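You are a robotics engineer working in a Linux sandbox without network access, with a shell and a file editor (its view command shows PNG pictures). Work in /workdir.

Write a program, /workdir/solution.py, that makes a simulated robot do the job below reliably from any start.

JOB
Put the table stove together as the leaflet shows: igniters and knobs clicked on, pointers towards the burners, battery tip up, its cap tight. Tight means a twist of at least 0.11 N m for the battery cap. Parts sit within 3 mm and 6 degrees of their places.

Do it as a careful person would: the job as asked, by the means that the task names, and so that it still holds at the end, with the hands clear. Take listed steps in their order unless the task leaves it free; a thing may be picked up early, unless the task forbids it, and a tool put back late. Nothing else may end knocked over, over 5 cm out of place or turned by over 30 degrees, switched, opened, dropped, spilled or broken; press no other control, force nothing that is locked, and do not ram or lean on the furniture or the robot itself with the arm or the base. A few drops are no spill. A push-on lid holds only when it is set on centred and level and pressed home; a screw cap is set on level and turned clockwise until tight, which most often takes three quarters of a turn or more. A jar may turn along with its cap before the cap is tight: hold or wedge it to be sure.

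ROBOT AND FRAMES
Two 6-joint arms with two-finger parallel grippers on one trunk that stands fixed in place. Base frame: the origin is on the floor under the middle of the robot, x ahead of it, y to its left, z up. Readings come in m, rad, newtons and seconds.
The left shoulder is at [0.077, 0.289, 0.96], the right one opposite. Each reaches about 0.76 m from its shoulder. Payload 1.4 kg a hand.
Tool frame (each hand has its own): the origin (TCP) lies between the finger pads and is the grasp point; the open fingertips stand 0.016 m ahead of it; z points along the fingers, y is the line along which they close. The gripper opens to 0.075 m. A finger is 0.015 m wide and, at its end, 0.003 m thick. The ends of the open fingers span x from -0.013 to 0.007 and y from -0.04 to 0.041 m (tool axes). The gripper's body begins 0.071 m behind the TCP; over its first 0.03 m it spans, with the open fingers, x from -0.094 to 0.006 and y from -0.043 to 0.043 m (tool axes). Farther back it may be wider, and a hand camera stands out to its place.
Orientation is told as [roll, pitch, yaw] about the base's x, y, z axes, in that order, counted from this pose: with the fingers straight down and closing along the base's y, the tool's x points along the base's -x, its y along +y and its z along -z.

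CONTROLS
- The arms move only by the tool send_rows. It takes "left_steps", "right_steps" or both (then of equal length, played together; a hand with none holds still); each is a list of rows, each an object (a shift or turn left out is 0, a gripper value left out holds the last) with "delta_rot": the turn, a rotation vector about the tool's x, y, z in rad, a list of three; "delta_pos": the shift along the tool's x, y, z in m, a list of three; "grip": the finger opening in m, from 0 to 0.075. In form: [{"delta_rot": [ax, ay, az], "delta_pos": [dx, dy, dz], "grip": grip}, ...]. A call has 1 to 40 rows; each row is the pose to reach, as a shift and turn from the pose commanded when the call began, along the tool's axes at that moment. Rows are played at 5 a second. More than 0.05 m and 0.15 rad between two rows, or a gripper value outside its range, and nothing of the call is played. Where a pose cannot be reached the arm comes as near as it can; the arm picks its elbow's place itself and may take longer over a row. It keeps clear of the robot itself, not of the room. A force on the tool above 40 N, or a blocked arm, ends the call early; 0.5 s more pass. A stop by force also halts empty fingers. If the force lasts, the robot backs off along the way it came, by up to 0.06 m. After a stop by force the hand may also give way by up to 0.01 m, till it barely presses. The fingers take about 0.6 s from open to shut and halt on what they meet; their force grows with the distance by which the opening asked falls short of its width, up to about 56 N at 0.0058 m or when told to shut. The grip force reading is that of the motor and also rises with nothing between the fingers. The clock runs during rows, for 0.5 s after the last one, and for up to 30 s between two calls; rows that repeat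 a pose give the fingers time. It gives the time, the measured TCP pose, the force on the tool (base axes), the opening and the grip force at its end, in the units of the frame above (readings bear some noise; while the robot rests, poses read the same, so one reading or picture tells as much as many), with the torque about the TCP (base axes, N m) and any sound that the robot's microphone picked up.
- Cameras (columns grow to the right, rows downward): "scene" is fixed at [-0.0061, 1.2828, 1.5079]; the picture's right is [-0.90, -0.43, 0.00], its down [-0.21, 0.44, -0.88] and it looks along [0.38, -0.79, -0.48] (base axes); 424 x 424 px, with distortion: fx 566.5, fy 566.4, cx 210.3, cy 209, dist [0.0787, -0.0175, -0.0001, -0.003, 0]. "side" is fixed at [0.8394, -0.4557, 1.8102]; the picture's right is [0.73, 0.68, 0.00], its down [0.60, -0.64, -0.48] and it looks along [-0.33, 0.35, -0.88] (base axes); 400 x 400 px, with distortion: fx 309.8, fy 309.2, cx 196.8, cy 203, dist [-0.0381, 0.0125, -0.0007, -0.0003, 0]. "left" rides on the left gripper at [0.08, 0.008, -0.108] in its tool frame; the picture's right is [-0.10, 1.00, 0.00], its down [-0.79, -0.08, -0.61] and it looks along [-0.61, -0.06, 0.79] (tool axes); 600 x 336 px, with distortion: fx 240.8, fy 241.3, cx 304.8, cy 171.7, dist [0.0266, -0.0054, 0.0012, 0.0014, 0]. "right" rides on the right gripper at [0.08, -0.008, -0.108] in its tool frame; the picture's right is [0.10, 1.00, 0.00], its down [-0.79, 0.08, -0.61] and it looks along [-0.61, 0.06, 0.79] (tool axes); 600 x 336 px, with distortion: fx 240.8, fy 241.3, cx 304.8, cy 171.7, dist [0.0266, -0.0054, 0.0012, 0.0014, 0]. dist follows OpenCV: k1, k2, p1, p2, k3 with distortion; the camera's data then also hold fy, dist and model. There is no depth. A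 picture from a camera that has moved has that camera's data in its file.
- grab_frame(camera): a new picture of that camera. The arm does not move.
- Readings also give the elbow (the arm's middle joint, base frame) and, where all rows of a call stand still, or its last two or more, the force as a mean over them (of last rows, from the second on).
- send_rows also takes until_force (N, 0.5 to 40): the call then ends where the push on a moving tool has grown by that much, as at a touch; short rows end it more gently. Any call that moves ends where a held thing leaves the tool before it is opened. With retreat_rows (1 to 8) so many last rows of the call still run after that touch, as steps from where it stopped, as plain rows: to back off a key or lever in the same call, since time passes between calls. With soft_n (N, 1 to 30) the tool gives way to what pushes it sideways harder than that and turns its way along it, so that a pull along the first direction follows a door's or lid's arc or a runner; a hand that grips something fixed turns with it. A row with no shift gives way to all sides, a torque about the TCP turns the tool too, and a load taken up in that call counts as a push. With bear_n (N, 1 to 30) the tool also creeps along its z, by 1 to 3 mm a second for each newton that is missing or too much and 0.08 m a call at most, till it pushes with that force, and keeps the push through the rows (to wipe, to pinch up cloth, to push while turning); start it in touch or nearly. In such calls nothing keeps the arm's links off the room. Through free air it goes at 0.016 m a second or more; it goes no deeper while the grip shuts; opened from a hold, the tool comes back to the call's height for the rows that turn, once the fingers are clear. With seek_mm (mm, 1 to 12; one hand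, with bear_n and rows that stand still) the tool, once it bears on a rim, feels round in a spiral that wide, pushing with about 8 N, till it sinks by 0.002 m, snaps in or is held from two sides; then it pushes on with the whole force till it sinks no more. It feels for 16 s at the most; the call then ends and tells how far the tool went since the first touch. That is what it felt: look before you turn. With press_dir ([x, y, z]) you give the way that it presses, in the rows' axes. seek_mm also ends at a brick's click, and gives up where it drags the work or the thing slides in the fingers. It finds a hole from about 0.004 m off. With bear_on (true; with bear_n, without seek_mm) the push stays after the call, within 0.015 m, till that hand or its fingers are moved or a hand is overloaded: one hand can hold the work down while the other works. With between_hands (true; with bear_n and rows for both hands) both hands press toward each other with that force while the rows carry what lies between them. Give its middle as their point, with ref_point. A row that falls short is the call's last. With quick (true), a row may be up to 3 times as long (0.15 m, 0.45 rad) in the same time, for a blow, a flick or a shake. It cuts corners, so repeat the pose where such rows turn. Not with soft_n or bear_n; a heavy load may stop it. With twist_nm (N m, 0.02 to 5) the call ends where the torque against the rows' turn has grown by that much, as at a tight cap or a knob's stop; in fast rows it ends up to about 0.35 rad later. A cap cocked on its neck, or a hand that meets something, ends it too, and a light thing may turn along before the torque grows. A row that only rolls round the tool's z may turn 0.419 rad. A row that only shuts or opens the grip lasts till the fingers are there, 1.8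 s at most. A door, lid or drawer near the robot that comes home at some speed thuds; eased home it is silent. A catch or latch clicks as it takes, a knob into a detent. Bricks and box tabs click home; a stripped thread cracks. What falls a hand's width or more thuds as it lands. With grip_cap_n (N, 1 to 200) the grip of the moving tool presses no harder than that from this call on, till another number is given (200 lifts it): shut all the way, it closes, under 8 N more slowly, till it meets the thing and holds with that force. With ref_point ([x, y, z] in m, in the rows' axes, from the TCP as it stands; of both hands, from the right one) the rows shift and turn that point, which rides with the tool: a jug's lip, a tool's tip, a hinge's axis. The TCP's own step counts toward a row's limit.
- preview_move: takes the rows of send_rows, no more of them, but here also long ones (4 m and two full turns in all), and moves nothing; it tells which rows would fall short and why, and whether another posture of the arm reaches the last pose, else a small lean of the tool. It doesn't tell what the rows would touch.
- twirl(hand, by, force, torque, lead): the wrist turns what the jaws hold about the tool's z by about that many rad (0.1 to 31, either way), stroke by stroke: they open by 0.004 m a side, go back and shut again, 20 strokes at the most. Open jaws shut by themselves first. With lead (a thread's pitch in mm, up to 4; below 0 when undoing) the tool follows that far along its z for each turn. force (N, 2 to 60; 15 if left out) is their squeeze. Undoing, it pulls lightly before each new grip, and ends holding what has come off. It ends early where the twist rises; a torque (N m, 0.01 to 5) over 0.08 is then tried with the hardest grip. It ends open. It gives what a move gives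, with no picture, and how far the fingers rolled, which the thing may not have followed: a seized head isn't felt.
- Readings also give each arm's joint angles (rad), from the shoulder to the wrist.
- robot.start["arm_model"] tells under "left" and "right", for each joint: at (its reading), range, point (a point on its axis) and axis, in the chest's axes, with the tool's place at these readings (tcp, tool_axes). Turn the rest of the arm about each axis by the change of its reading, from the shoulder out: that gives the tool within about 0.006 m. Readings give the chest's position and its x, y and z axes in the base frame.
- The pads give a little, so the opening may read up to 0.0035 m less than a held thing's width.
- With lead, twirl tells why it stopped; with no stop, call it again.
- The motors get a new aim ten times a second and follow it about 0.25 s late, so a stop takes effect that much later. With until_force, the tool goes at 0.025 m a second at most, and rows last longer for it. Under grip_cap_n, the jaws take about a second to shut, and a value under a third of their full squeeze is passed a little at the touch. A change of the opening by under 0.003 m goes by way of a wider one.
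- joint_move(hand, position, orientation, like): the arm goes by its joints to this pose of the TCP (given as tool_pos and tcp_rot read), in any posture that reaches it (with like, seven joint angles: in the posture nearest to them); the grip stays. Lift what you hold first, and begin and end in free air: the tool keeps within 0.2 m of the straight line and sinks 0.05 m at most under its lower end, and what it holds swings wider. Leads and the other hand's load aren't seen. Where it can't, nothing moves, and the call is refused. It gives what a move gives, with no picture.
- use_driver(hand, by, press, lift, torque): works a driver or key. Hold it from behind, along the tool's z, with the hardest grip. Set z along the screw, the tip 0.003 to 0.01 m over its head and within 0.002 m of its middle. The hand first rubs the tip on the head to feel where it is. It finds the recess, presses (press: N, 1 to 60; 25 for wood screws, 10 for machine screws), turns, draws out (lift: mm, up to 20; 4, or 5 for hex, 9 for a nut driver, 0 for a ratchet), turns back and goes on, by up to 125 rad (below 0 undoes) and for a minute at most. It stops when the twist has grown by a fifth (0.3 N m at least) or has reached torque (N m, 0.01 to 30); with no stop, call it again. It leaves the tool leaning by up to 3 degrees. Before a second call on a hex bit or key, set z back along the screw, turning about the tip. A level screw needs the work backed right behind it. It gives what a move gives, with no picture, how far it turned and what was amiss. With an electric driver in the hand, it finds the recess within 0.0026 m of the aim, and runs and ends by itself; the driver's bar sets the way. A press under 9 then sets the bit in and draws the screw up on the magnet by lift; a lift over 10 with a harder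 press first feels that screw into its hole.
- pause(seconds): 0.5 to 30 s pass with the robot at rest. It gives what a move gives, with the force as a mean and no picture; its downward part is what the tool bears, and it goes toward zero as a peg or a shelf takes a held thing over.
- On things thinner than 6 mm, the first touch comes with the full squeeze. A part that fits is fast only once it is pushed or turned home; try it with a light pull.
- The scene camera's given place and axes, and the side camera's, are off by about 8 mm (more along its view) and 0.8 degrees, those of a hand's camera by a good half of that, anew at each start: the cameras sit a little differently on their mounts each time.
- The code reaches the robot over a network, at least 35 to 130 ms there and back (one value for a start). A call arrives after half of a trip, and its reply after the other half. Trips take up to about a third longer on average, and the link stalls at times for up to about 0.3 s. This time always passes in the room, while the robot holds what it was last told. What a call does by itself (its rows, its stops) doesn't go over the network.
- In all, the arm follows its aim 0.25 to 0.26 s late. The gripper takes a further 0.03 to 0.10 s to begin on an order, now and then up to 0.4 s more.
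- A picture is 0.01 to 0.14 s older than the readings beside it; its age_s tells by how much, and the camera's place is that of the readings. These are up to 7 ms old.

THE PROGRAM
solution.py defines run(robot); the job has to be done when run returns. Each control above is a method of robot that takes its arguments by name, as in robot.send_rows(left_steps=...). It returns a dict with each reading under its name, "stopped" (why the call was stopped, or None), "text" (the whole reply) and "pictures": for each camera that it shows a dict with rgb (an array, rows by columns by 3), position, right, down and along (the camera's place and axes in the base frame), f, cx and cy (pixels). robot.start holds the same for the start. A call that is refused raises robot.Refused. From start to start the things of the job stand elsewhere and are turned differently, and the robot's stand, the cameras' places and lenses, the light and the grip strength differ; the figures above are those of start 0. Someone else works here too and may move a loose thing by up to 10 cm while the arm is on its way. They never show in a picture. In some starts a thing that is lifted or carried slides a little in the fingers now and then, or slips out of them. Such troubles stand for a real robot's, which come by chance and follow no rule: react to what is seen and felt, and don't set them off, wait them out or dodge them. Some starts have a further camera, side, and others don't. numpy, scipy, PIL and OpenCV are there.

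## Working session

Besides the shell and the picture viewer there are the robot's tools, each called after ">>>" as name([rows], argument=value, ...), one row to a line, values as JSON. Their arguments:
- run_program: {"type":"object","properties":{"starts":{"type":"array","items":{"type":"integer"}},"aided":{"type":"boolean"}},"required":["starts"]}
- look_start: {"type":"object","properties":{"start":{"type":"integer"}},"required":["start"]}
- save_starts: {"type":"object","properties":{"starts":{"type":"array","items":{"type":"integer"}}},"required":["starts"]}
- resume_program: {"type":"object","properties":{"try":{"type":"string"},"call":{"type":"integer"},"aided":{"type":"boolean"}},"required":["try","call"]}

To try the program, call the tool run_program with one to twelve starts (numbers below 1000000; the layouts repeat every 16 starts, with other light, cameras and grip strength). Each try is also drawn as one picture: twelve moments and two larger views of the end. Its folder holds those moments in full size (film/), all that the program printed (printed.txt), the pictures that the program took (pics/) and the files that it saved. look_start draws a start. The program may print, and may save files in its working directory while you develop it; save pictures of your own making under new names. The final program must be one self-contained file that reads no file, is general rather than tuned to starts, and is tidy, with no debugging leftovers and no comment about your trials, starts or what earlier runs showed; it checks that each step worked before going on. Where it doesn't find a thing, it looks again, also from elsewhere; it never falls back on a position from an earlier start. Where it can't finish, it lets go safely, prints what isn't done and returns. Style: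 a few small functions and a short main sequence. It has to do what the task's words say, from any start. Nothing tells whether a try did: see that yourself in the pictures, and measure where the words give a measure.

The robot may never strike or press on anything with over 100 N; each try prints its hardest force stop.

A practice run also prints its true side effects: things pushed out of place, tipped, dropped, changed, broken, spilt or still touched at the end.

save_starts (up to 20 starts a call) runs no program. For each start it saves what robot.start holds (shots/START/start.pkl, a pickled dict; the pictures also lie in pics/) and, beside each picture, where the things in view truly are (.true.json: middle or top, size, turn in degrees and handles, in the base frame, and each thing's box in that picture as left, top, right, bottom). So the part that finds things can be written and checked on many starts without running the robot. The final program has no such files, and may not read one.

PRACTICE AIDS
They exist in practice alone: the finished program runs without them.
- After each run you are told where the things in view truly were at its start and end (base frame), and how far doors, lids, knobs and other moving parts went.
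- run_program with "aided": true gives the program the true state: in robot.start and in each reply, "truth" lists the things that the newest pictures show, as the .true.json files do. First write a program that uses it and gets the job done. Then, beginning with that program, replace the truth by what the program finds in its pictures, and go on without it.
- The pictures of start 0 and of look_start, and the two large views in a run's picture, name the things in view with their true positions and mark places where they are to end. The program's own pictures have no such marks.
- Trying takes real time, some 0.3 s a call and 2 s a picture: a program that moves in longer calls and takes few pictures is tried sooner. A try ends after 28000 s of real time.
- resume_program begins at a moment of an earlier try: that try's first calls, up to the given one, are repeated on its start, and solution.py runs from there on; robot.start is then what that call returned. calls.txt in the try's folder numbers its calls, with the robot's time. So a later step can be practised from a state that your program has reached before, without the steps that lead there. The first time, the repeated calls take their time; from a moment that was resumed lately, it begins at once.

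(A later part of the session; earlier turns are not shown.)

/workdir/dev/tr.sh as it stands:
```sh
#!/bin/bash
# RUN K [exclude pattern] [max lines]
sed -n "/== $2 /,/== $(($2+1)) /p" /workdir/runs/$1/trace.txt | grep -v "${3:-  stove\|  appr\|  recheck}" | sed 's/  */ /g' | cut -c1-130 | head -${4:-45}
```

View /workdir/runs/025_start1141/film.png

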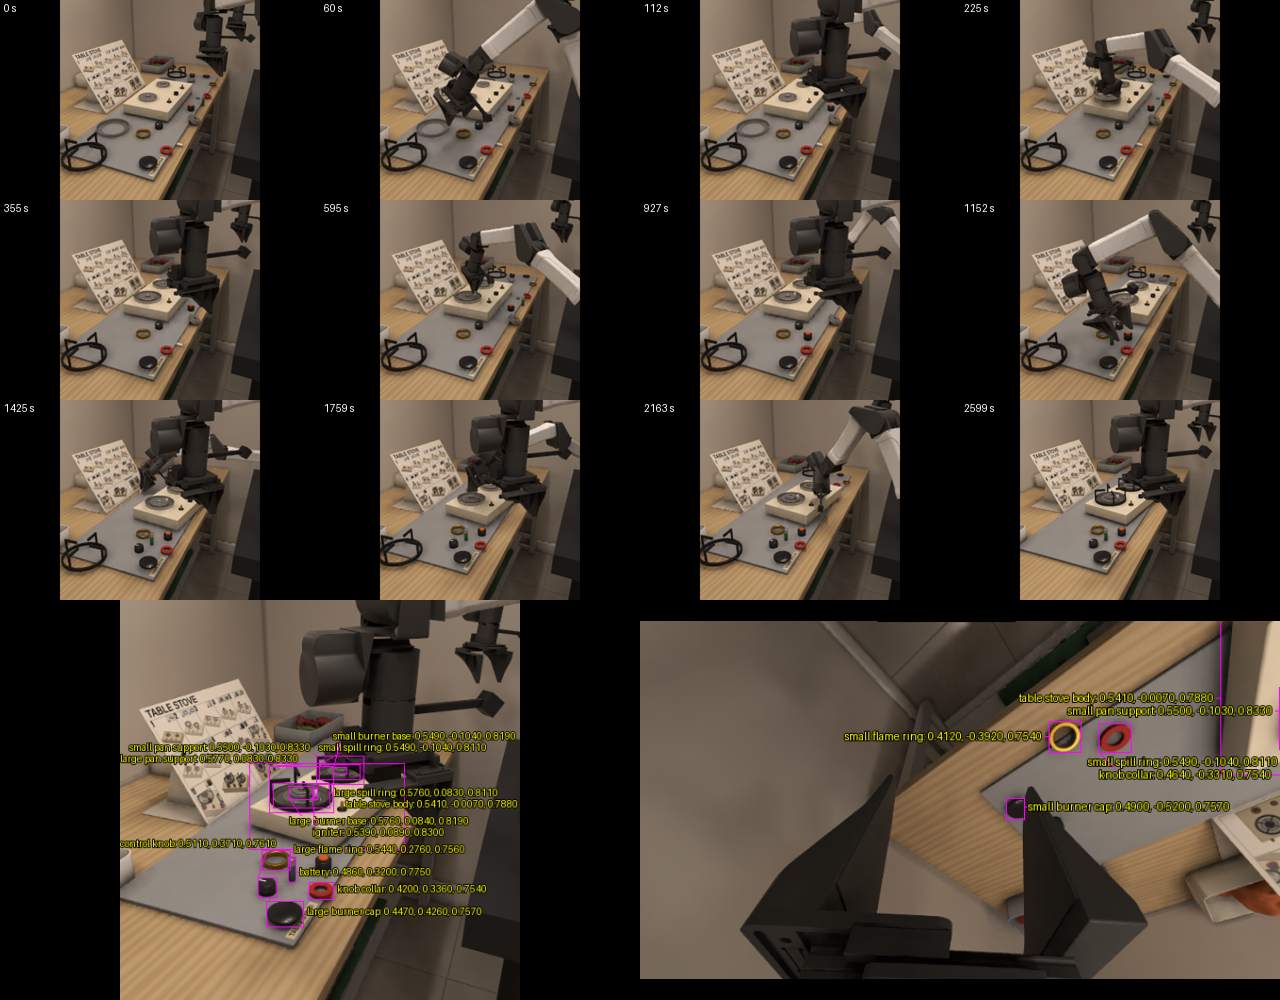

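```bash
cd /workdir && cat runs/025_start1141/printed.txt | tail -5; grep -n "STOVE\b\|^MAT\|^TABLE\|^BOARD" src/25_things.py | head; sed -n '/^STOVE/,/^BOARD_POSE/p' src/25_things.py
```

```text
4:MAT_Z, PLATE_Z = 0.75, 0.805
7:STOVE = Shape(
13:MAT = Shape(bars=[((-180, -520, -40), (180, 520, 0))], skin=4)
14:TABLE = Shape(bars=[((-250, -800, -60), (500, 800, -10)), ((205, 420, -10), (400, 700, 85)), ((205, -700, -10), (400, -420, 85))], skin=6)
15:BOARD, BOARD_POSE = Shape(bars=[((0, -212, 0), (30, 212, 300))], skin=4), pose([0.208, 0, -0.01], LEFT * 27.5 * DEG)
STOVE = Shape(
    [disc for y, r, pin in ((SIDE_Y, 44.25, 37), (-SIDE_Y, 37.25, 30)) for disc in (
        (14.5, r, 0, SEAT_TOP, SEAT_X, y), (0, 2.1, SEAT_TOP, 20, SEAT_X - pin, y),
        (0, 11.6, 0, 2, KNOB_X, y), (0, 4, 2, 19.3, KNOB_X, y))] + [(8, 11.3, 0, 13.2, KNOB_X, 0)],
    [((-109.8, -190, -55), (109.8, 190, 0))], lowest=-1)
# In the mat's frame: the table and two bins at its back, and the leaflet that leans back between them.
MAT = Shape(bars=[((-180, -520, -40), (180, 520, 0))], skin=4)
TABLE = Shape(bars=[((-250, -800, -60), (500, 800, -10)), ((205, 420, -10), (400, 700, 85)), ((205, -700, -10), (400, -420, 85))], skin=6)
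BOARD, BOARD_POSE = Shape(bars=[((0, -212, 0), (30, 212, 300))], skin=4), pose([0.208, 0, -0.01], LEFT * 27.5 * DEG)


class Kind:
    """A sort of part.

    paint: rings (colour, inner and outer radius, height) by which it is known; the first one is searched for.
    seats: where parts of this sort belong on the stove; sink: how far they go down from the first touch;
    drop: how much of that they fall, as the fingers can't follow.
    width and tip: what the fingers span, and how high over the part's foot their tips stay.
    offsets: other holds, from its axis and that height; folds: in how many turns it looks the same (0: in all).
    play: how far from its seat it may appear and yet be in it.
    """

    def __init__(self, name, shape, paint, seats, sink, width, tip, offsets=((0, 0, 0),), folds=0, yaw=0, drop=0, play=3, clicks=False):
        self.name, self.shape, self.paint, self.folds, self.clicks = name, shape, paint, folds, clicks
        self.seats = [pose(np.array(seat) * MM, UP * yaw * DEG) for seat in seats]
        self.sink, self.drop, self.width, self.tip, self.play = np.array([sink, drop, width, tip, play]) * MM
        self.offsets, self.slender = np.array(offsets) * MM, shape.top > 3 * shape.radius


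def spill_ring(size, r, y):
    rim = r * 8 / 7 + 32.85
    return Kind(size + " spill ring", Shape([(rim - 1.3, rim, 0, 12.5), (r + 16, rim - 0.5, 0, 0.6)]),
                [("grey", r + 18, rim - 4, 12.5)], [(SEAT_X, y, 0)], SEAT_TOP, 4.5, 4, [(0, rim - 1.5, 0), (0, 1.5 - rim, 0)])


def burner_base(size, r, y):
    return Kind(size + " burner base", Shape([(8, r, 10, 18.6), (8, r - 6.8, 18, 22), (8, 14, 0, 10.5)]),
                [("dark", 0, 6, 22), ("grey", 10, r - 8, 22)], [(SEAT_X, y, 2.5)], 9, 2 * r, 11.5)


def flame_ring(size, r, y):
    return Kind(size + " flame ring", Shape([(r - 5.1, r, 0, 11.6)]),
                [("brass", r - 4.5, r - 0.5, 11.6)], [(SEAT_X, y, 21)], 3.5, 2 * r, 3)


def burner_cap(size, r, y):
    return Kind(size + " burner cap", Shape([(0, r + 0.8, 4.8, 10.5), (0, r - 7, 0, 9), (0, r * 0.64, 6, 13.5)], dark=True, lowest=4),
                [("dark", 0, r - 1, 13.5)], [(SEAT_X, y, 27)], 5.5, 2 * r + 2, 3.5)


def pan_support(size, r, y):
    ring, tip = r * 8 / 7 + 40.35, r - 3.5
    bars = [bar for R in turns(UP, np.arange(4) * np.pi / 2)[:, :3, :3] for bar in (
        (R @ [ring - 5.9, -2.6, 4], R @ [ring - 0.5, 2.6, 55]), (R @ [tip, -2.8, 47], R @ [ring - 5, 2.8, 55]))]
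    return Kind(size + " pan support", Shape([(ring - 6.25, ring, 0, 10)], bars, dark=True),
                [("dark", ring - 5.5, ring - 1, 10)], [(SEAT_X, y, 0)], 12.5, 6.5, 44,
                [(tip + 15, 0, 0), (-tip - 15, 0, 0), (8 - ring, 0, 0)], folds=4, yaw=45)


def for_both_burners(make):
    return make("large", 29, SIDE_Y), make("small", 22, -SIDE_Y)


IGNITER = Kind("igniter", Shape([(0, 6, 0, 19.3), (0, 4.2, 19, 22), (0, 0.9, 20, 25)], smooth=True), [("white", 2, 4, 22), ("white", 6, 6, 14), ("grey", 6, 6, 11)],
               [(SEAT_X - 37, SIDE_Y, SEAT_TOP), (SEAT_X - 30, -SIDE_Y, SEAT_TOP)], 8.6, 12, 8,
               [(0, 0, 0), (0, 0, 5)], clicks=True)
COLLAR = Kind("knob collar", Shape([(12.2, 22, 0, 8.2)]), [("red", 13.5, 20.5, 8.2)],
              [(KNOB_X, SIDE_Y, 0), (KNOB_X, -SIDE_Y, 0)], 2, 44, 2, play=1.5)
KNOB = Kind("knob", Shape([(0, 17, 0, 15), (0, 15.7, 14, 22)], dark=True), [("dark", 0, 14, 22), ("dark", 17, 17, 12)],
            [(KNOB_X, SIDE_Y, 9), (KNOB_X, -SIDE_Y, 9)], 10.5, 34, 6, folds=1, clicks=True)
KNOB_IN_DETAIL = Shape([(0, 17.1, 0, 9.8), (0, 17, 9, 18), (0, 15, 17, 22)], [((2, -1.55, 20), (15.4, 1.55, 22.8))])
BATTERY = Kind("battery", Shape([(0, 7, 0, 35), (0, 7, 35, 49)]),
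               [("green", 7, 7, 20), ("green", 7, 7, 5), ("green", 7, 7, 10), ("grey", 7, 7, 40), ("grey", 7, 7, 44)],
               [(KNOB_X, 0, -33)], 46, 14, 37, [(0, 0, 0), (0, 0, -10)], drop=12)
BATTERY_CAP = Kind("battery cap", Shape([(0, 16.5, 0, 21.4), (0, 9.9, 20, 27.3)]), [("orange", 0, 8, 27.3), ("dark", 16.5, 16.5, 14)],
                   [(KNOB_X, 0, 6)], 8, 33, 7)
THREAD, PITCH = 6 * MM, 2 * MM
LEAFLET = (*for_both_burners(spill_ring), IGNITER, *for_both_burners(burner_base), *for_both_burners(flame_ring),
           *for_both_burners(burner_cap), *for_both_burners(pan_support), COLLAR, KNOB, BATTERY, BATTERY_CAP)
```

```bash
cd /workdir && for r in 1140 1146 1139; do echo "== $r"; grep -E "^[0-9]+ (==|  send.*(limit|blocked))| drag| refind|way clear|TROUBLE" runs/025_start$r/trace.txt | sed 's/  */ /g' | cut -c1-120 | grep -B1 -E "drag|refind|way|TROU|send" | grep -v "^--"; done; awk '$1>=423 && $1<=448' runs/025_start1141/trace.txt | grep push | cut -c1-100; awk '$1>=629 && $1<=652' runs/025_start1141/trace.txt | grep push | cut -c1-100;
```

```text
== 1140
287 == 7 small flame ring cpu 88
311 TROUBLE pick the grasp missed it
573 == 15 knob cpu 138
670 TROUBLE place it did not go home
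712 == 16 battery cpu 160
722 TROUBLE recheck it has been moved
722 TROUBLE pick it has been moved
725 way clear 0.0 70.0 0.0
750 drag left 0.0 70.0 0.0 got -6.8 69.1 0.0 gap 21.9 pitch 57
754 refind -3.8 -19.5 yaw -9.5 from origin -10.6 49.6
754 way clear 10.6 20.4 0.0
775 send t1821 F 4.1 4.0 -1.7 Mz -0.22 stopped in row 3 (right hand): the force on the tool passed its limit at 40 N (th
776 drag right 10.6 20.4 0.0 got 5.2 8.0 0.0 gap 22.5 pitch 52
780 refind 0.6 -3.8 yaw -0.0 from origin -4.7 53.8
780 way clear 4.7 16.2 0.0
801 drag right 4.7 16.2 0.0 got 1.0 2.2 0.0 gap 22.3 pitch 46
807 refind -1.9 -2.4 yaw 0.1 from origin -5.7 53.7
810 TROUBLE recheck it has been moved
810 TROUBLE pick it has been moved
931 way clear 3.4 -31.8 0.0
953 drag left 3.4 -31.8 0.0 got 0.7 -27.1 0.0 gap 22.2 pitch 47
957 refind -1.1 8.4 yaw 2.1 from origin -6.1 35.0
957 way clear 3.8 -13.1 0.0
977 send t2302 F 3.7 -3.7 -1.3 Mz 0.07 stopped in row 3 (left hand): the force on the tool passed its limit at 40 N (the
978 drag left 3.8 -13.1 0.0 got 3.4 -10.6 0.0 gap 22.2 pitch 53
== 1146
162 == 3 igniter cpu 72
168 way clear 35.0 0.0 0.0
186 drag left 35.0 0.0 0.0 got 26.8 -4.0 -0.0 gap 22.6 pitch 56
190 refind -2.7 6.3 yaw 4.1 from origin 24.1 2.3
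190 way clear 10.9 -2.3 0.0
206 drag left 10.9 -2.3 0.0 got 13.7 -3.4 -0.0 gap 22.4 pitch 56
210 refind -2.3 2.4 yaw 1.9 from origin 35.5 1.3
247 way clear 4.5 -49.5 0.0
270 drag left 4.5 -49.5 0.0 got 1.4 -47.9 0.0 gap 22.7 pitch 50
274 refind -4.7 11.3 yaw 6.6 from origin 32.2 -35.4
274 way clear 7.7 -12.8 0.0
291 drag left 7.7 -12.8 0.0 got 5.8 -8.4 0.0 gap 22.7 pitch 54
295 refind -2.8 2.9 yaw 1.3 from origin 35.2 -40.9
353 way clear -20.8 24.2 0.0
372 drag left -20.8 24.2 0.0 got -21.0 23.3 -0.0 gap 22.6 pitch 59
376 refind 0.4 -7.7 yaw -5.0 from origin 14.6 -25.3
460 == 7 small flame ring cpu 281
533 TROUBLE place it did not go home
839 == 16 battery cpu 385
842 way clear 18.2 24.7 0.0
860 send t2031 F -2.1 1.1 1.1 Mz -0.47 stopped in row 4 (right hand): the force on the tool passed its limit at 40 N (th
861 drag right 18.2 24.7 0.0 got 9.9 15.6 -0.0 gap 22.0 pitch 55
865 refind -3.0 -3.1 yaw 0.4 from origin 21.6 -12.8
865 way clear 11.2 12.3 0.0
882 drag right 11.2 12.3 0.0 got 7.8 11.3 -0.0 gap 22.1 pitch 55
886 refind -0.7 -4.0 yaw -0.0 from origin 28.7 -5.6
896 TROUBLE pick the grasp missed it
1025 TROUBLE place it did not go home
1095 == 18 battery cap cpu 506
1108 send t2621 F -0.1 -0.8 2.5 Mz 0.11 stopped in row 4 (right hand): the force on the tool passed its limit at 40 N (t
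== 1139
132 == 2 igniter cpu 67
158 way clear -35.0 0.0 0.0
174 drag right -35.0 0.0 0.0 got -11.0 0.3 -0.0 gap 22.7 pitch 59
178 refind 1.4 -0.8 yaw -0.2 from origin -9.6 -0.5
178 way clear -25.4 0.5 0.0
192 drag right -25.4 0.5 0.0 got -4.8 0.1 0.0 gap 22.8 pitch 58
196 refind 0.3 0.0 yaw -0.3 from origin -14.1 -0.4
196 way clear -20.9 0.4 0.0
213 drag left -20.9 0.4 0.0 got -12.6 -0.2 -0.0 gap 22.9 pitch 59
217 refind 0.7 0.6 yaw 0.0 from origin -26.0 0.0
433   push -12.0 0.0 5.1 F 17.1 4.0 -7.5 moved 8.2 1.5 0.4 
434   push -13.4 -0.3 5.7 F 17.3 3.9 -8.0 moved 9.7 1.7 0.3 
435   push -15.2 -0.6 6.4 F 16.9 4.1 -8.0 moved 9.4 1.8 0.3 
436   push -16.9 -1.0 7.1 F 17.2 4.4 -7.7 moved 7.3 1.7 0.4 
437   push -18.1 -1.3 7.7 F 17.8 3.9 -8.8 moved 6.6 1.7 0.3 
438   push -19.3 -1.7 8.2 F 19.4 4.0 -8.7 moved 6.9 2.2 0.3 
439   push -20.4 -2.1 8.7 F 17.9 3.2 -7.3 moved 4.6 1.8 -0.0 
440   push -21.0 -2.5 8.9 F 19.0 3.5 -8.6 moved 5.0 1.5 0.1 
441   push -21.3 -2.8 9.1 F 17.6 2.7 -2.1 moved 4.2 0.5 0.1 
442   push -21.4 -2.9 9.1 F 17.5 3.2 -2.6 moved 6.9 0.4 0.1 
443   push -21.9 -3.0 9.4 F 18.1 3.4 -1.9 moved 4.9 0.1 0.1 
444   push -21.9 -3.0 9.3 F 17.7 3.8 -2.8 moved 4.5 -0.4 0.0 
445   push -21.7 -2.9 9.3 F 17.5 3.6 -2.5 moved 4.7 -0.7 0.3 
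446   push -21.7 -2.8 9.2 F 17.0 2.6 -1.1 moved 5.4 -1.0 0.2 
447   push -21.8 -2.6 9.3 F 17.1 3.4 -2.4 moved 3.8 -1.3 0.5 
639   push 10.7 -5.4 0.0 F -19.0 13.3 7.6 moved -5.3 5.8 1.6 snap
640   push 11.6 -6.5 0.0 F -21.8 15.1 8.3 moved -7.0 7.1 1.9 snap
641   push 12.8 -7.8 0.0 F -22.2 14.2 7.6 moved -7.1 7.2 2.1 snap
642   push 14.0 -9.2 0.0 F -22.4 16.9 6.5 moved -7.2 7.3 2.4 snap
643   push 15.3 -10.6 0.0 F -23.6 16.7 6.4 moved -7.4 7.0 2.8 snap
644   push 16.6 -11.9 0.0 F -18.6 13.3 1.2 moved -7.0 6.1 3.2 snap
645   push 17.7 -12.9 0.0 F -18.7 12.0 0.5 moved -6.8 4.6 2.9 snap
646   push 18.2 -13.4 0.0 F -27.7 17.9 9.5 moved -12.3 7.6 2.7 snap
647   push 19.5 -14.4 0.0 F -28.9 18.4 9.5 moved -15.4 9.2 3.0 snap
648   push 20.9 -15.3 0.0 F -30.7 20.3 12.6 moved -18.5 10.8 2.9 snap
650   push 22.3 -16.3 0.0 F 3.8 -2.8 -3.5 moved -19.5 8.0 0.1 snap
```

```bash
cd /workdir && awk '$1>=158 && $1<=213' runs/025_start1139/trace.txt | grep "push\|send" | cut -c1-140 | head -20; echo; awk '$1>=754 && $1<=802' runs/025_start1140/trace.txt | grep "push\|send" | cut -c1-100; echo; awk '$1>=842 && $1<=862' runs/025_start1146/trace.txt | grep "push\|send" | cut -c1-100; echo;  awk '$1>=1095 && $1<=1112' runs/025_start1146/trace.txt | cut -c1-200
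```

```text
167   push -12.0 0.0 5.1 F 14.3 1.8 -5.7 moved 6.7 1.9 0.4 
168   push -13.1 -0.4 5.5 F 16.1 3.2 -6.6 moved 7.4 2.3 0.3 
169   push -14.4 -0.9 6.1 F 14.9 2.6 -7.8 moved 7.3 2.5 0.2 
170   push -15.6 -1.4 6.6 F 16.3 5.0 -8.5 moved 7.7 2.8 0.1 
171   push -16.9 -2.0 7.2 F 17.3 5.4 -7.2 moved 8.2 2.8 0.1 
173   send  t417 F 16.8 4.7 -8.0 Mz 0.10 row 1 (row 1: the arm would meet the robot's body; short by 0.004 m and 0.017 rad)  []
173   push -18.3 -2.5 7.8 F 2.8 0.5 -2.9 moved 12.4 -0.2 -0.4 
187   push -12.0 0.2 5.1 F 15.4 2.4 -6.8 moved 8.0 1.7 0.8 
188   push -13.4 -0.1 5.6 F 15.6 3.1 -7.1 moved 7.3 2.1 0.6 
189   push -14.6 -0.5 6.2 F 15.3 2.2 -7.4 moved 8.3 2.3 0.4 
191   send  t446 F 15.6 3.3 -7.4 Mz 0.17 row 1 (row 1: the arm would meet the robot's body; short by 0.004 m and 0.017 rad)  []
191   push -16.1 -1.0 6.8 F 2.3 -0.6 -3.6 moved 11.8 -0.1 -0.0 
206   push -12.0 0.2 5.1 F 13.6 -0.8 -7.0 moved 8.1 -0.3 0.2 
207   push -13.4 0.3 5.7 F 14.8 -3.2 -8.0 moved 8.0 -0.2 0.1 
208   push -14.8 0.3 6.3 F 16.5 -2.5 -7.6 moved 7.3 -0.7 -0.2 
209   push -16.1 0.5 6.8 F 17.7 -3.4 -8.2 moved 6.5 -0.9 0.0 
210   push -17.2 0.6 7.3 F 16.6 -3.8 -8.7 moved 5.6 -1.3 -0.0 
212   send  t483 F 16.3 -3.0 -8.5 Mz -0.03 row 1 (row 1: the arm would meet the robot's body; short by 0.006 m and 0.0 rad)  []
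212   push -18.2 0.9 7.7 F 3.0 -2.5 -3.2 moved 10.9 -0.9 -0.2 

764   push 5.5 10.6 0.0 F -12.5 -17.3 6.0 moved -3.6 -7.0 1.0 snap
765   push 6.2 11.8 0.0 F -15.4 -20.1 7.6 moved -4.4 -8.5 1.2 snap
766   push 7.0 13.3 0.0 F -15.7 -19.9 7.4 moved -4.4 -8.6 1.6 snap
767   push 7.8 14.9 0.0 F -15.7 -20.1 7.1 moved -4.5 -8.6 1.9 snap
768   push 8.6 16.4 0.0 F -15.6 -22.0 6.1 moved -4.7 -8.7 2.4 snap
769   push 9.5 17.9 0.0 F -16.9 -23.6 7.0 moved -4.8 -9.0 2.5 snap
770   push 10.3 19.4 0.0 F -19.0 -25.6 8.1 moved -6.3 -11.7 2.5 snap
771   push 11.1 20.9 0.0 F -18.7 -26.8 8.9 moved -7.6 -14.3 2.7 snap
772   push 11.9 22.2 0.0 F -21.6 -28.3 11.7 moved -9.3 -17.6 2.7 snap
773   push 12.7 23.7 0.0 F -22.5 -28.4 12.0 moved -10.9 -20.5 2.6 snap
775   send  t1821 F 4.1 4.0 -1.7 Mz -0.22 stopped in row 3 (right hand): the force on the tool passe
775   push 13.5 25.1 0.0 F 1.0 0.8 -0.7 moved -11.0 -22.0 0.4 snap
789   push 3.4 11.5 0.0 F -7.5 -15.0 1.1 moved -2.6 -7.2 1.3 snap
790   push 3.9 12.7 0.0 F -9.5 -17.1 3.2 moved -3.2 -9.0 1.5 snap
791   push 4.5 14.3 0.0 F -9.7 -17.1 2.4 moved -3.3 -9.2 1.7 snap
792   push 5.1 15.9 0.0 F -9.4 -18.2 3.6 moved -3.3 -9.1 1.8 snap
793   push 5.7 17.6 0.0 F -7.8 -18.3 1.4 moved -3.4 -9.1 2.1 snap
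794   push 6.4 19.2 0.0 F -8.9 -20.7 1.8 moved -3.9 -9.4 2.1 snap
795   push 7.1 20.8 0.0 F -11.2 -24.3 3.2 moved -4.8 -12.4 2.7 snap
796   push 7.8 22.3 0.0 F -11.8 -26.1 3.5 moved -5.7 -15.5 2.8 snap
797   push 8.5 23.8 0.0 F -11.8 -26.5 5.1 moved -6.6 -19.0 3.0 snap
798   push 9.2 25.3 0.0 F -14.9 -28.1 6.0 moved -7.5 -22.6 3.2 snap
799   push 9.8 27.0 0.0 F -15.0 -29.4 9.0 moved -8.4 -25.8 3.1 snap
800   push 10.5 28.6 0.0 F -16.5 -30.7 9.2 moved -9.5 -29.1 3.0 snap

851   push 7.1 9.7 0.0 F -17.5 -18.6 6.0 moved -3.9 -8.2 0.2 snap
852   push 7.8 11.2 0.0 F -17.2 -20.4 8.3 moved -4.4 -8.7 0.3 snap
853   push 8.5 12.7 0.0 F -18.4 -20.0 8.3 moved -4.3 -8.9 0.6 snap
854   push 9.3 14.4 0.0 F -17.8 -21.7 7.1 moved -3.9 -8.4 0.9 snap
855   push 9.9 15.9 0.0 F -20.6 -23.1 8.9 moved -4.3 -8.9 1.1 snap
856   push 10.7 17.5 0.0 F -18.8 -22.9 7.5 moved -4.0 -8.1 1.0 snap
857   push 11.2 18.8 0.0 F -20.8 -23.1 7.0 moved -5.2 -9.1 0.8 snap
858   push 11.7 19.9 0.0 F -15.7 -16.7 2.8 moved -3.1 -5.3 0.7 snap
860   send  t2031 F -2.1 1.1 1.1 Mz -0.47 stopped in row 4 (right hand): the force on the tool passe
860   push 11.5 19.8 0.0 F -0.5 0.6 1.0 moved -10.0 -12.2 -0.4 snap

1095   stove 0.45 len 4351 sur 1.8 step -0.5 -0.6 -0.2
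1095  sits True 0.95 -0.7 -0.4 0.1 tilt 0.3 yaw -0.0
1095 == 18 battery cap cpu 506
1098   stove 0.40 len 4706 sur 1.0 step -0.1 0.3 0.3
1098   thread 6.1 right
1099   appr -3.6 -5.2 16.4 | -2.0 0.0 -0.6
1100   appr -3.6 -5.2 15.3 | -1.6 -0.3 -0.3
1101   appr -3.3 -5.2 14.4 | -0.9 0.3 -0.1
1102   appr -4.9 -6.2 9.9 | -1.3 0.8 -0.4
1105   send {'bear_n': 4, 'twist_nm': 0.25} t2618 F 4.9 3.5 8.5 Mz 0.10   []
1108   send  t2621 F -0.1 -0.8 2.5 Mz 0.11 stopped in row 4 (right hand): the force on the tool passed its limit at 40 N (the readings are from  []
1109   stove 0.61 len 4525 sur 1.1 step -0.3 0.2 -0.1
1109   thread 5.5 right
1110   appr 9.1 -19.8 -11.7 | -3.4 -1.6 -2.4
1111   appr -0.9 -3.0 -10.7 | -1.3 0.2 0.6
1112   appr -7.1 4.4 -10.0 | 0.1 1.8 1.6
```

```bash
cd /workdir && bash dev/tr.sh 025_start1140 16 "  stove\|  appr\|  push" 120
```

```text
712 == 16 battery cpu 160
712 plan right 26.9 False
716 inspect True 0.46 moved -0.1 -0.1 1.5 at 683.2 -258.2 748.7 tilt 45
716 plan right 25.0 False
719 recheck 0.61 sur 1.1 step 1.1 0.5 -1.4 
722 TROUBLE recheck it has been moved
722 TROUBLE pick it has been moved
722 plan right 30.9 False
725 inspect True 0.41 moved 6.0 4.0 -4.6 at 690.0 -253.5 743.1 tilt 46
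725 way clear 0.0 70.0 0.0
750 drag left 0.0 70.0 0.0 got -6.8 69.1 0.0 gap 21.9 pitch 57
754 refind -3.8 -19.5 yaw -9.5 from origin -10.6 49.6
754 way clear 10.6 20.4 0.0
775 send t1821 F 4.1 4.0 -1.7 Mz -0.22 stopped in row 3 (right hand): the force on the tool passed its limit at 40 N (the readings
776 drag right 10.6 20.4 0.0 got 5.2 8.0 0.0 gap 22.5 pitch 52
780 refind 0.6 -3.8 yaw -0.0 from origin -4.7 53.8
780 way clear 4.7 16.2 0.0
801 drag right 4.7 16.2 0.0 got 1.0 2.2 0.0 gap 22.3 pitch 46
807 refind -1.9 -2.4 yaw 0.1 from origin -5.7 53.7
807 plan right 35.8 False
810 TROUBLE recheck it has been moved
810 TROUBLE pick it has been moved
810 plan right 40.8 False
819 inspect False 0.41 moved 0.0 0.0 0.0 at 690.0 -253.5 743.1 tilt 46
869 search 1 ['0.20 703.7 -258.0 758.8']
869 plan right 29.3 False
872 inspect True 0.34 moved 1.5 -0.7 -2.5 at 683.6 -258.4 744.9 tilt 62
872 plan right 30.7 False
875 recheck 0.60 sur 1.3 step 1.8 1.6 -1.0 
877 recheck 0.66 sur 1.1 step 0.9 0.5 -0.8 
882 recheck 0.65 sur 0.3 step 0.0 0.2 0.1 
885 picked right z 742.6 pitch -110 gap 12.7
887 load 0.71 sur 1.3 step -0.1 2.5 -0.4 at -60.4 126.6 20.1 tilt 93.5 gap 12.7 SLID
889 load 0.72 sur 0.7 step -0.1 0.2 -0.1 at -57.2 121.0 3.3 tilt 90.4 gap 12.7
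894 load 0.60 sur 0.4 step -0.0 0.0 -0.1 at -57.4 121.3 -8.1 tilt 90.3 gap 12.7 UNSURE
898 plan left 8.7 True
903 inspect True 0.55 moved -0.0 -0.5 -0.3 at 378.4 108.5 755.9 tilt 89
903 plan left 8.4 True
907 recheck 0.72 sur 1.8 step 0.6 2.0 0.5 
909 recheck 0.69 sur 1.0 step -0.2 0.5 -0.0 
913 recheck 0.61 sur 1.6 step 0.5 0.7 0.0 
915 picked left z 756.5 pitch -58 gap 12.8
917 load 0.75 sur 1.1 step 0.1 -0.8 0.7 at -4.3 -5.1 72.1 tilt 2.1 gap 12.8
919 load 0.72 sur 1.1 step 0.0 -0.8 0.6 at -4.0 -3.6 66.3 tilt 0.5 gap 12.8
922 load 0.86 sur 1.0 step 0.7 -3.0 0.9 at 0.9 -3.3 51.9 tilt 2.8 gap 12.8 SLID
924 load 0.77 sur 0.4 step 0.1 -0.1 -0.0 at -0.2 -0.0 50.2 tilt 0.4 gap 12.8
927 send {'bear_n': 3} t2226 F -1.0 1.0 5.8 Mz 0.11 []
928 load 0.27 sur 0.4 step 0.3 0.1 -0.1 at 0.6 -1.7 19.2 tilt 0.7 gap 12.8
931 sits True 0.74 -0.4 0.3 -0.4 tilt 0.9 yaw -0.0
931 way clear 3.4 -31.8 0.0
953 drag left 3.4 -31.8 0.0 got 0.7 -27.1 0.0 gap 22.2 pitch 47
957 refind -1.1 8.4 yaw 2.1 from origin -6.1 35.0
957 way clear 3.8 -13.1 0.0
977 send t2302 F 3.7 -3.7 -1.3 Mz 0.07 stopped in row 3 (left hand): the force on the tool passed its limit at 40 N (the readings 
978 drag left 3.8 -13.1 0.0 got 3.4 -10.6 0.0 gap 22.2 pitch 53
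981 FAILED 16 cap
983 == 17 battery cap cpu 375
```

```bash
cd /workdir && grep -l "Error\|Refused" runs/0{1,2}*/trace.txt | head -20; grep -h "Error\|Refused" runs/0{1,2}*/trace.txt | sort | uniq -c | cut -c1-200; awk '$1>=1108 && $1<=1135' runs/025_start1146/trace.txt | cut -c1-140; grep -n "KNOB_X" src/25_things.py | head -2; cat dev/t_l5.py dev/t_body.py dev/t_dry.py
```

```text
runs/014_start1008/trace.txt
runs/014_start1009/trace.txt
runs/014_start1010/trace.txt
runs/014_start1011/trace.txt
runs/014_start1012/trace.txt
runs/014_start1013/trace.txt
runs/014_start1014/trace.txt
runs/014_start1015/trace.txt
runs/014_start1018/trace.txt
runs/014_start1021/trace.txt
runs/024_start1124/trace.txt
runs/024_start1125/trace.txt
runs/024_start1130/trace.txt
runs/024_start1131/trace.txt
     22 AttributeError: 'Part' object has no attribute 'score'. Did you mean: 'scores'?
      4 TypeError: can't multiply sequence by non-int of type 'numpy.bool'
     14 TypeError: unsupported operand type(s) for -: 'NoneType' and 'float'
1108   send  t2621 F -0.1 -0.8 2.5 Mz 0.11 stopped in row 4 (right hand): the force on the tool passed its limit at 40 N (the readings are f
1109   stove 0.61 len 4525 sur 1.1 step -0.3 0.2 -0.1
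1109   thread 5.5 right
1110   appr 9.1 -19.8 -11.7 | -3.4 -1.6 -2.4
1111   appr -0.9 -3.0 -10.7 | -1.3 0.2 0.6
1112   appr -7.1 4.4 -10.0 | 0.1 1.8 1.6
1113   appr -9.6 5.0 -9.5 | 1.5 2.4 1.2
1116   send {'bear_n': 4, 'twist_nm': 0.25} t2644 F 3.0 2.2 6.2 Mz 0.28   []
1119   stove 0.39 len 4291 sur 1.8 step -0.1 -0.0 0.6
1119   thread 5.4 right
1120   appr -2.9 2.9 -6.5 | 1.3 0.9 0.2
1121   appr -1.5 0.6 -2.6 | 0.1 0.7 0.0
1122   appr 0.5 0.7 0.9 | 0.3 -0.2 -0.0
1125   send {'bear_n': 4, 'twist_nm': 0.25} t2667 F 2.9 3.5 7.3 Mz 0.13   []
1128   stove 0.40 len 4365 sur 0.8 step 0.1 0.1 0.1
1128   thread 4.6 right
1129   appr -0.5 -0.0 -0.7 | 0.0 -0.1 0.3
1132   send {'bear_n': 4, 'twist_nm': 0.25} t2684 F 2.5 1.4 6.1 Mz 0.12   []
1135   stove 0.39 len 4308 sur 0.8 step 0.0 0.1 0.0
1135   thread 3.9 right
6:SEAT_X, KNOB_X, SIDE_Y, SEAT_TOP = 31.4, -77.3, 95.9, 11.4
10:        (0, 11.6, 0, 2, KNOB_X, y), (0, 4, 2, 19.3, KNOB_X, y))] + [(8, 11.3, 0, 13.2, KNOB_X, 0)],
from t_body import *
w,D=stocked(5); P=carry(D.M,[.722,-.098,.762])
obs={1:(140,168),3:(748-640,84),16:(772-640,483-320),17:(1093-960,486-320),27:(385-320,854-640)}
from scipy.optimize import least_squares
f=lambda X:np.concatenate([D.views[i].pixel(X)-(D.views[i].pixel(P)-(np.array(u)-160)/4) for i,u in obs.items()])
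r=least_squares(f,P,x_scale=.01); print(r.x,f(r.x).round(1),'true',carry(inverse(D.M),r.x),'mat',carry(inverse(w.mat.pose),r.x))
print([(p.kind.name[-9:],(p.middle[:2]*1e3).round().tolist(),round(p.score,2)) for p in w.loose])
ig=sorted([p for p in w.loose if p.kind is IGNITER],key=lambda p:p.score)[0]; ig.pose=pose([*r.x[:2],.75])
w.loose=[p for p in w.loose if 'spill' not in p.kind.name]
for by in ((0,0),(-87,0),(-100,0),(-110,0),(0,110),(0,130),(-78,78),(-87,100),(0,-150)):
    b=np.r_[by,0]*MM; way=[p.kind.name for p in w.in_the_way(b)]; keep=w.loose; w.loose=[ig]
    with w.supposing(b): print(by,(w.on_mat(b)*1e3).round(),way); why(w,ig,2)
    w.loose=keep
from plan_test import *
def cp(r,k):
    g=dict(globals()); exec(open('/workdir/dev/run_dev.py').read(),g)
    s=pickle.load(open(f'/workdir/runs/{r}/cp{k:02d}.pkl','rb')); w=g['restore'](None,s)
    for a in w.arms: a.picture=s['start']['pictures'][a.side]; a.failed=[]
    return w
def names(th): return [t.kind.name if hasattr(t,'kind') else ['stove','table','board','mat'][[STOVE,TABLE,BOARD,MAT].index(t.shape)] for t in th]
def why(w,p,n=6):
    k=p.kind; g,style=grasps_of(k); th=w.things(p); C=strain(w.arms,k,p.pose,th)+style; N=names(th)+['body']
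    for j in np.argsort(C.ravel())[:n]:
        s,h,y=np.unravel_index(j,C.shape); a=w.arms[s]; T=p.pose@g[h,y]; q=a.joints_for(lifted(T,.002))
        G=np.array([clearance(lifted(T,.002)[None],(opening_for(k),k.width),[t])[0] for t in th]+[clearance(a.chain.tool(q)[None],k.width,[BODY])[0]])
        je,_,wr=a.corrections(); tb=clearance((a.chain.tool(q+je)@wr)[None],k.width,[BODY])[0]
        print(' ',a.side,'cost %.0f'%C.ravel()[j],'pitch %.0f head %.0f room %.2f'%(np.arcsin(T[2,0])/DEG*-1,np.arctan2(-T[0,1],T[1,1])/DEG,a.chain.room(q)),*['%s %.1f'%(N[m],G[m]*1e3) for m in np.argsort(G)[:3]],'truebody %.1f'%(tb*1e3))
if __name__=='__main__':
    w=cp('022_start1098',3); A=looks('022_start1098')
    for k in (204,209,226,246,272,290,295,300):
        L=A[k]; side,cam,tool,gap,grey=L.meta; a=w.arms[side=='right']; q=a.joints_for(tool); je,ft,wr=a.corrections()
        print(k,side,'read %.1f true %.1f world %.1f'%tuple(1e3*clearance(T[None],gap,[BODY])[0] for T in (a.chain.tool(q),a.chain.tool(q+je)@wr,tool)),'pitch %.0f head %.0f'%(-np.arcsin(tool[2,0])/DEG,np.arctan2(-tool[0,1],tool[1,1])/DEG),(tool[:3,3]*1e3).round(),(a.chain.tool(q)[:3,3]*1e3).round())
    D=dict(A[197 if 197 in A else 198].things) if 0 else None
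    w.shift(nudged(np.eye(4),np.r_[.042,-.003,0,0,0,3.7*DEG],w.stove.pose[:3,3]))
    p=[p for p in w.loose if p.kind is IGNITER][0]; p.pose=[T for n,T in A[209].things if n=='igniter' and T[0,3]<.25][0]; squared_up(p); why(w,p,14)
"""Runs the code paths against a perfect kinematic robot; pictures are stale, so what is seen is granted."""
from t_body import *
import traceback
class Fake:
    class Refused(Exception): pass
    def __init__(s,w): s.w=w; s.T={a.side:a.reading for a in w.arms}; s.gap={a.side:OPEN for a in w.arms}; s.n=0; s.width=0.022
    def reply(s):
        r={'stopped':None,'heard':'snap'}
        for k,T in s.T.items(): r.update({k+'_tool_pos':T[:3,3],k+'_tcp_rot':Rotation.from_matrix((T@FINGERS_DOWN)[:3,:3]).as_euler('xyz'),k+'_finger_gap':s.gap[k]})
        return r
    def send_rows(s,**kw):
        s.n+=1
        for a in s.w.arms:
            rows=kw.get(a.side+'_steps')
            if rows:
                T=a.aim@pose(rows[-1]['delta_pos'],rows[-1]['delta_rot']); q0=a.chain.joints(s.T[a.side][None])[0]
                for r in rows:
                    q=a.chain.joints((a.aim@pose(r['delta_pos'],r['delta_rot']))[None])[0]; q0=np.clip(q0,q-a.FRICTION,q+a.FRICTION)
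                s.T[a.side]=a.chain.tool(q0); g=rows[-1].get('grip')
                if g is not None: s.gap[a.side]=g or s.width
        return s.reply()
    def joint_move(s,**kw): s.n+=1; return s.reply()
    def grab_frame(s,camera): s.n+=1; return {'pictures':{camera:next(a.picture for a in s.w.arms if a.side==camera)}}
def faked(run,k):
    w=cp(run,k); f=Fake(w); w.searches=0
    for a in w.arms: a.robot=f
    pick=w.pick
    def p(arm,part,g): f.width=part.kind.width-.001; pick(arm,part,g); f.width=.022
    w.pick=p; w.recheck=lambda *a:None; look=w.look; w.sits=lambda *a:True
    def insp(arm,part,*a): w.views_of(arm,part.middle,.16,((-55,10),),part); return True
    w.inspect=insp
    drag=w.drag_stove
    def d(by):
        try: drag(by)
        except Trouble as e: print('  drag',(by*1e3).round(),e,(w.stove.pose[:2,3]-w.origin[:2]).round(3))
    w.drag_stove=d
    return w,f
if __name__=='__main__':
    for spec in sys.argv[1:]:
        run,k,what=spec.split(':'); w,f=faked(run,int(k)); S=[(kind,seat) for kind in LEAFLET for seat in kind.seats]; print(spec)
        try: exec(what)
        except Trouble as e: print('  trouble',e)
        print('  calls',f.n,'stove',(w.stove.pose[:2,3]-w.origin[:2]).round(3),flush=True)
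```

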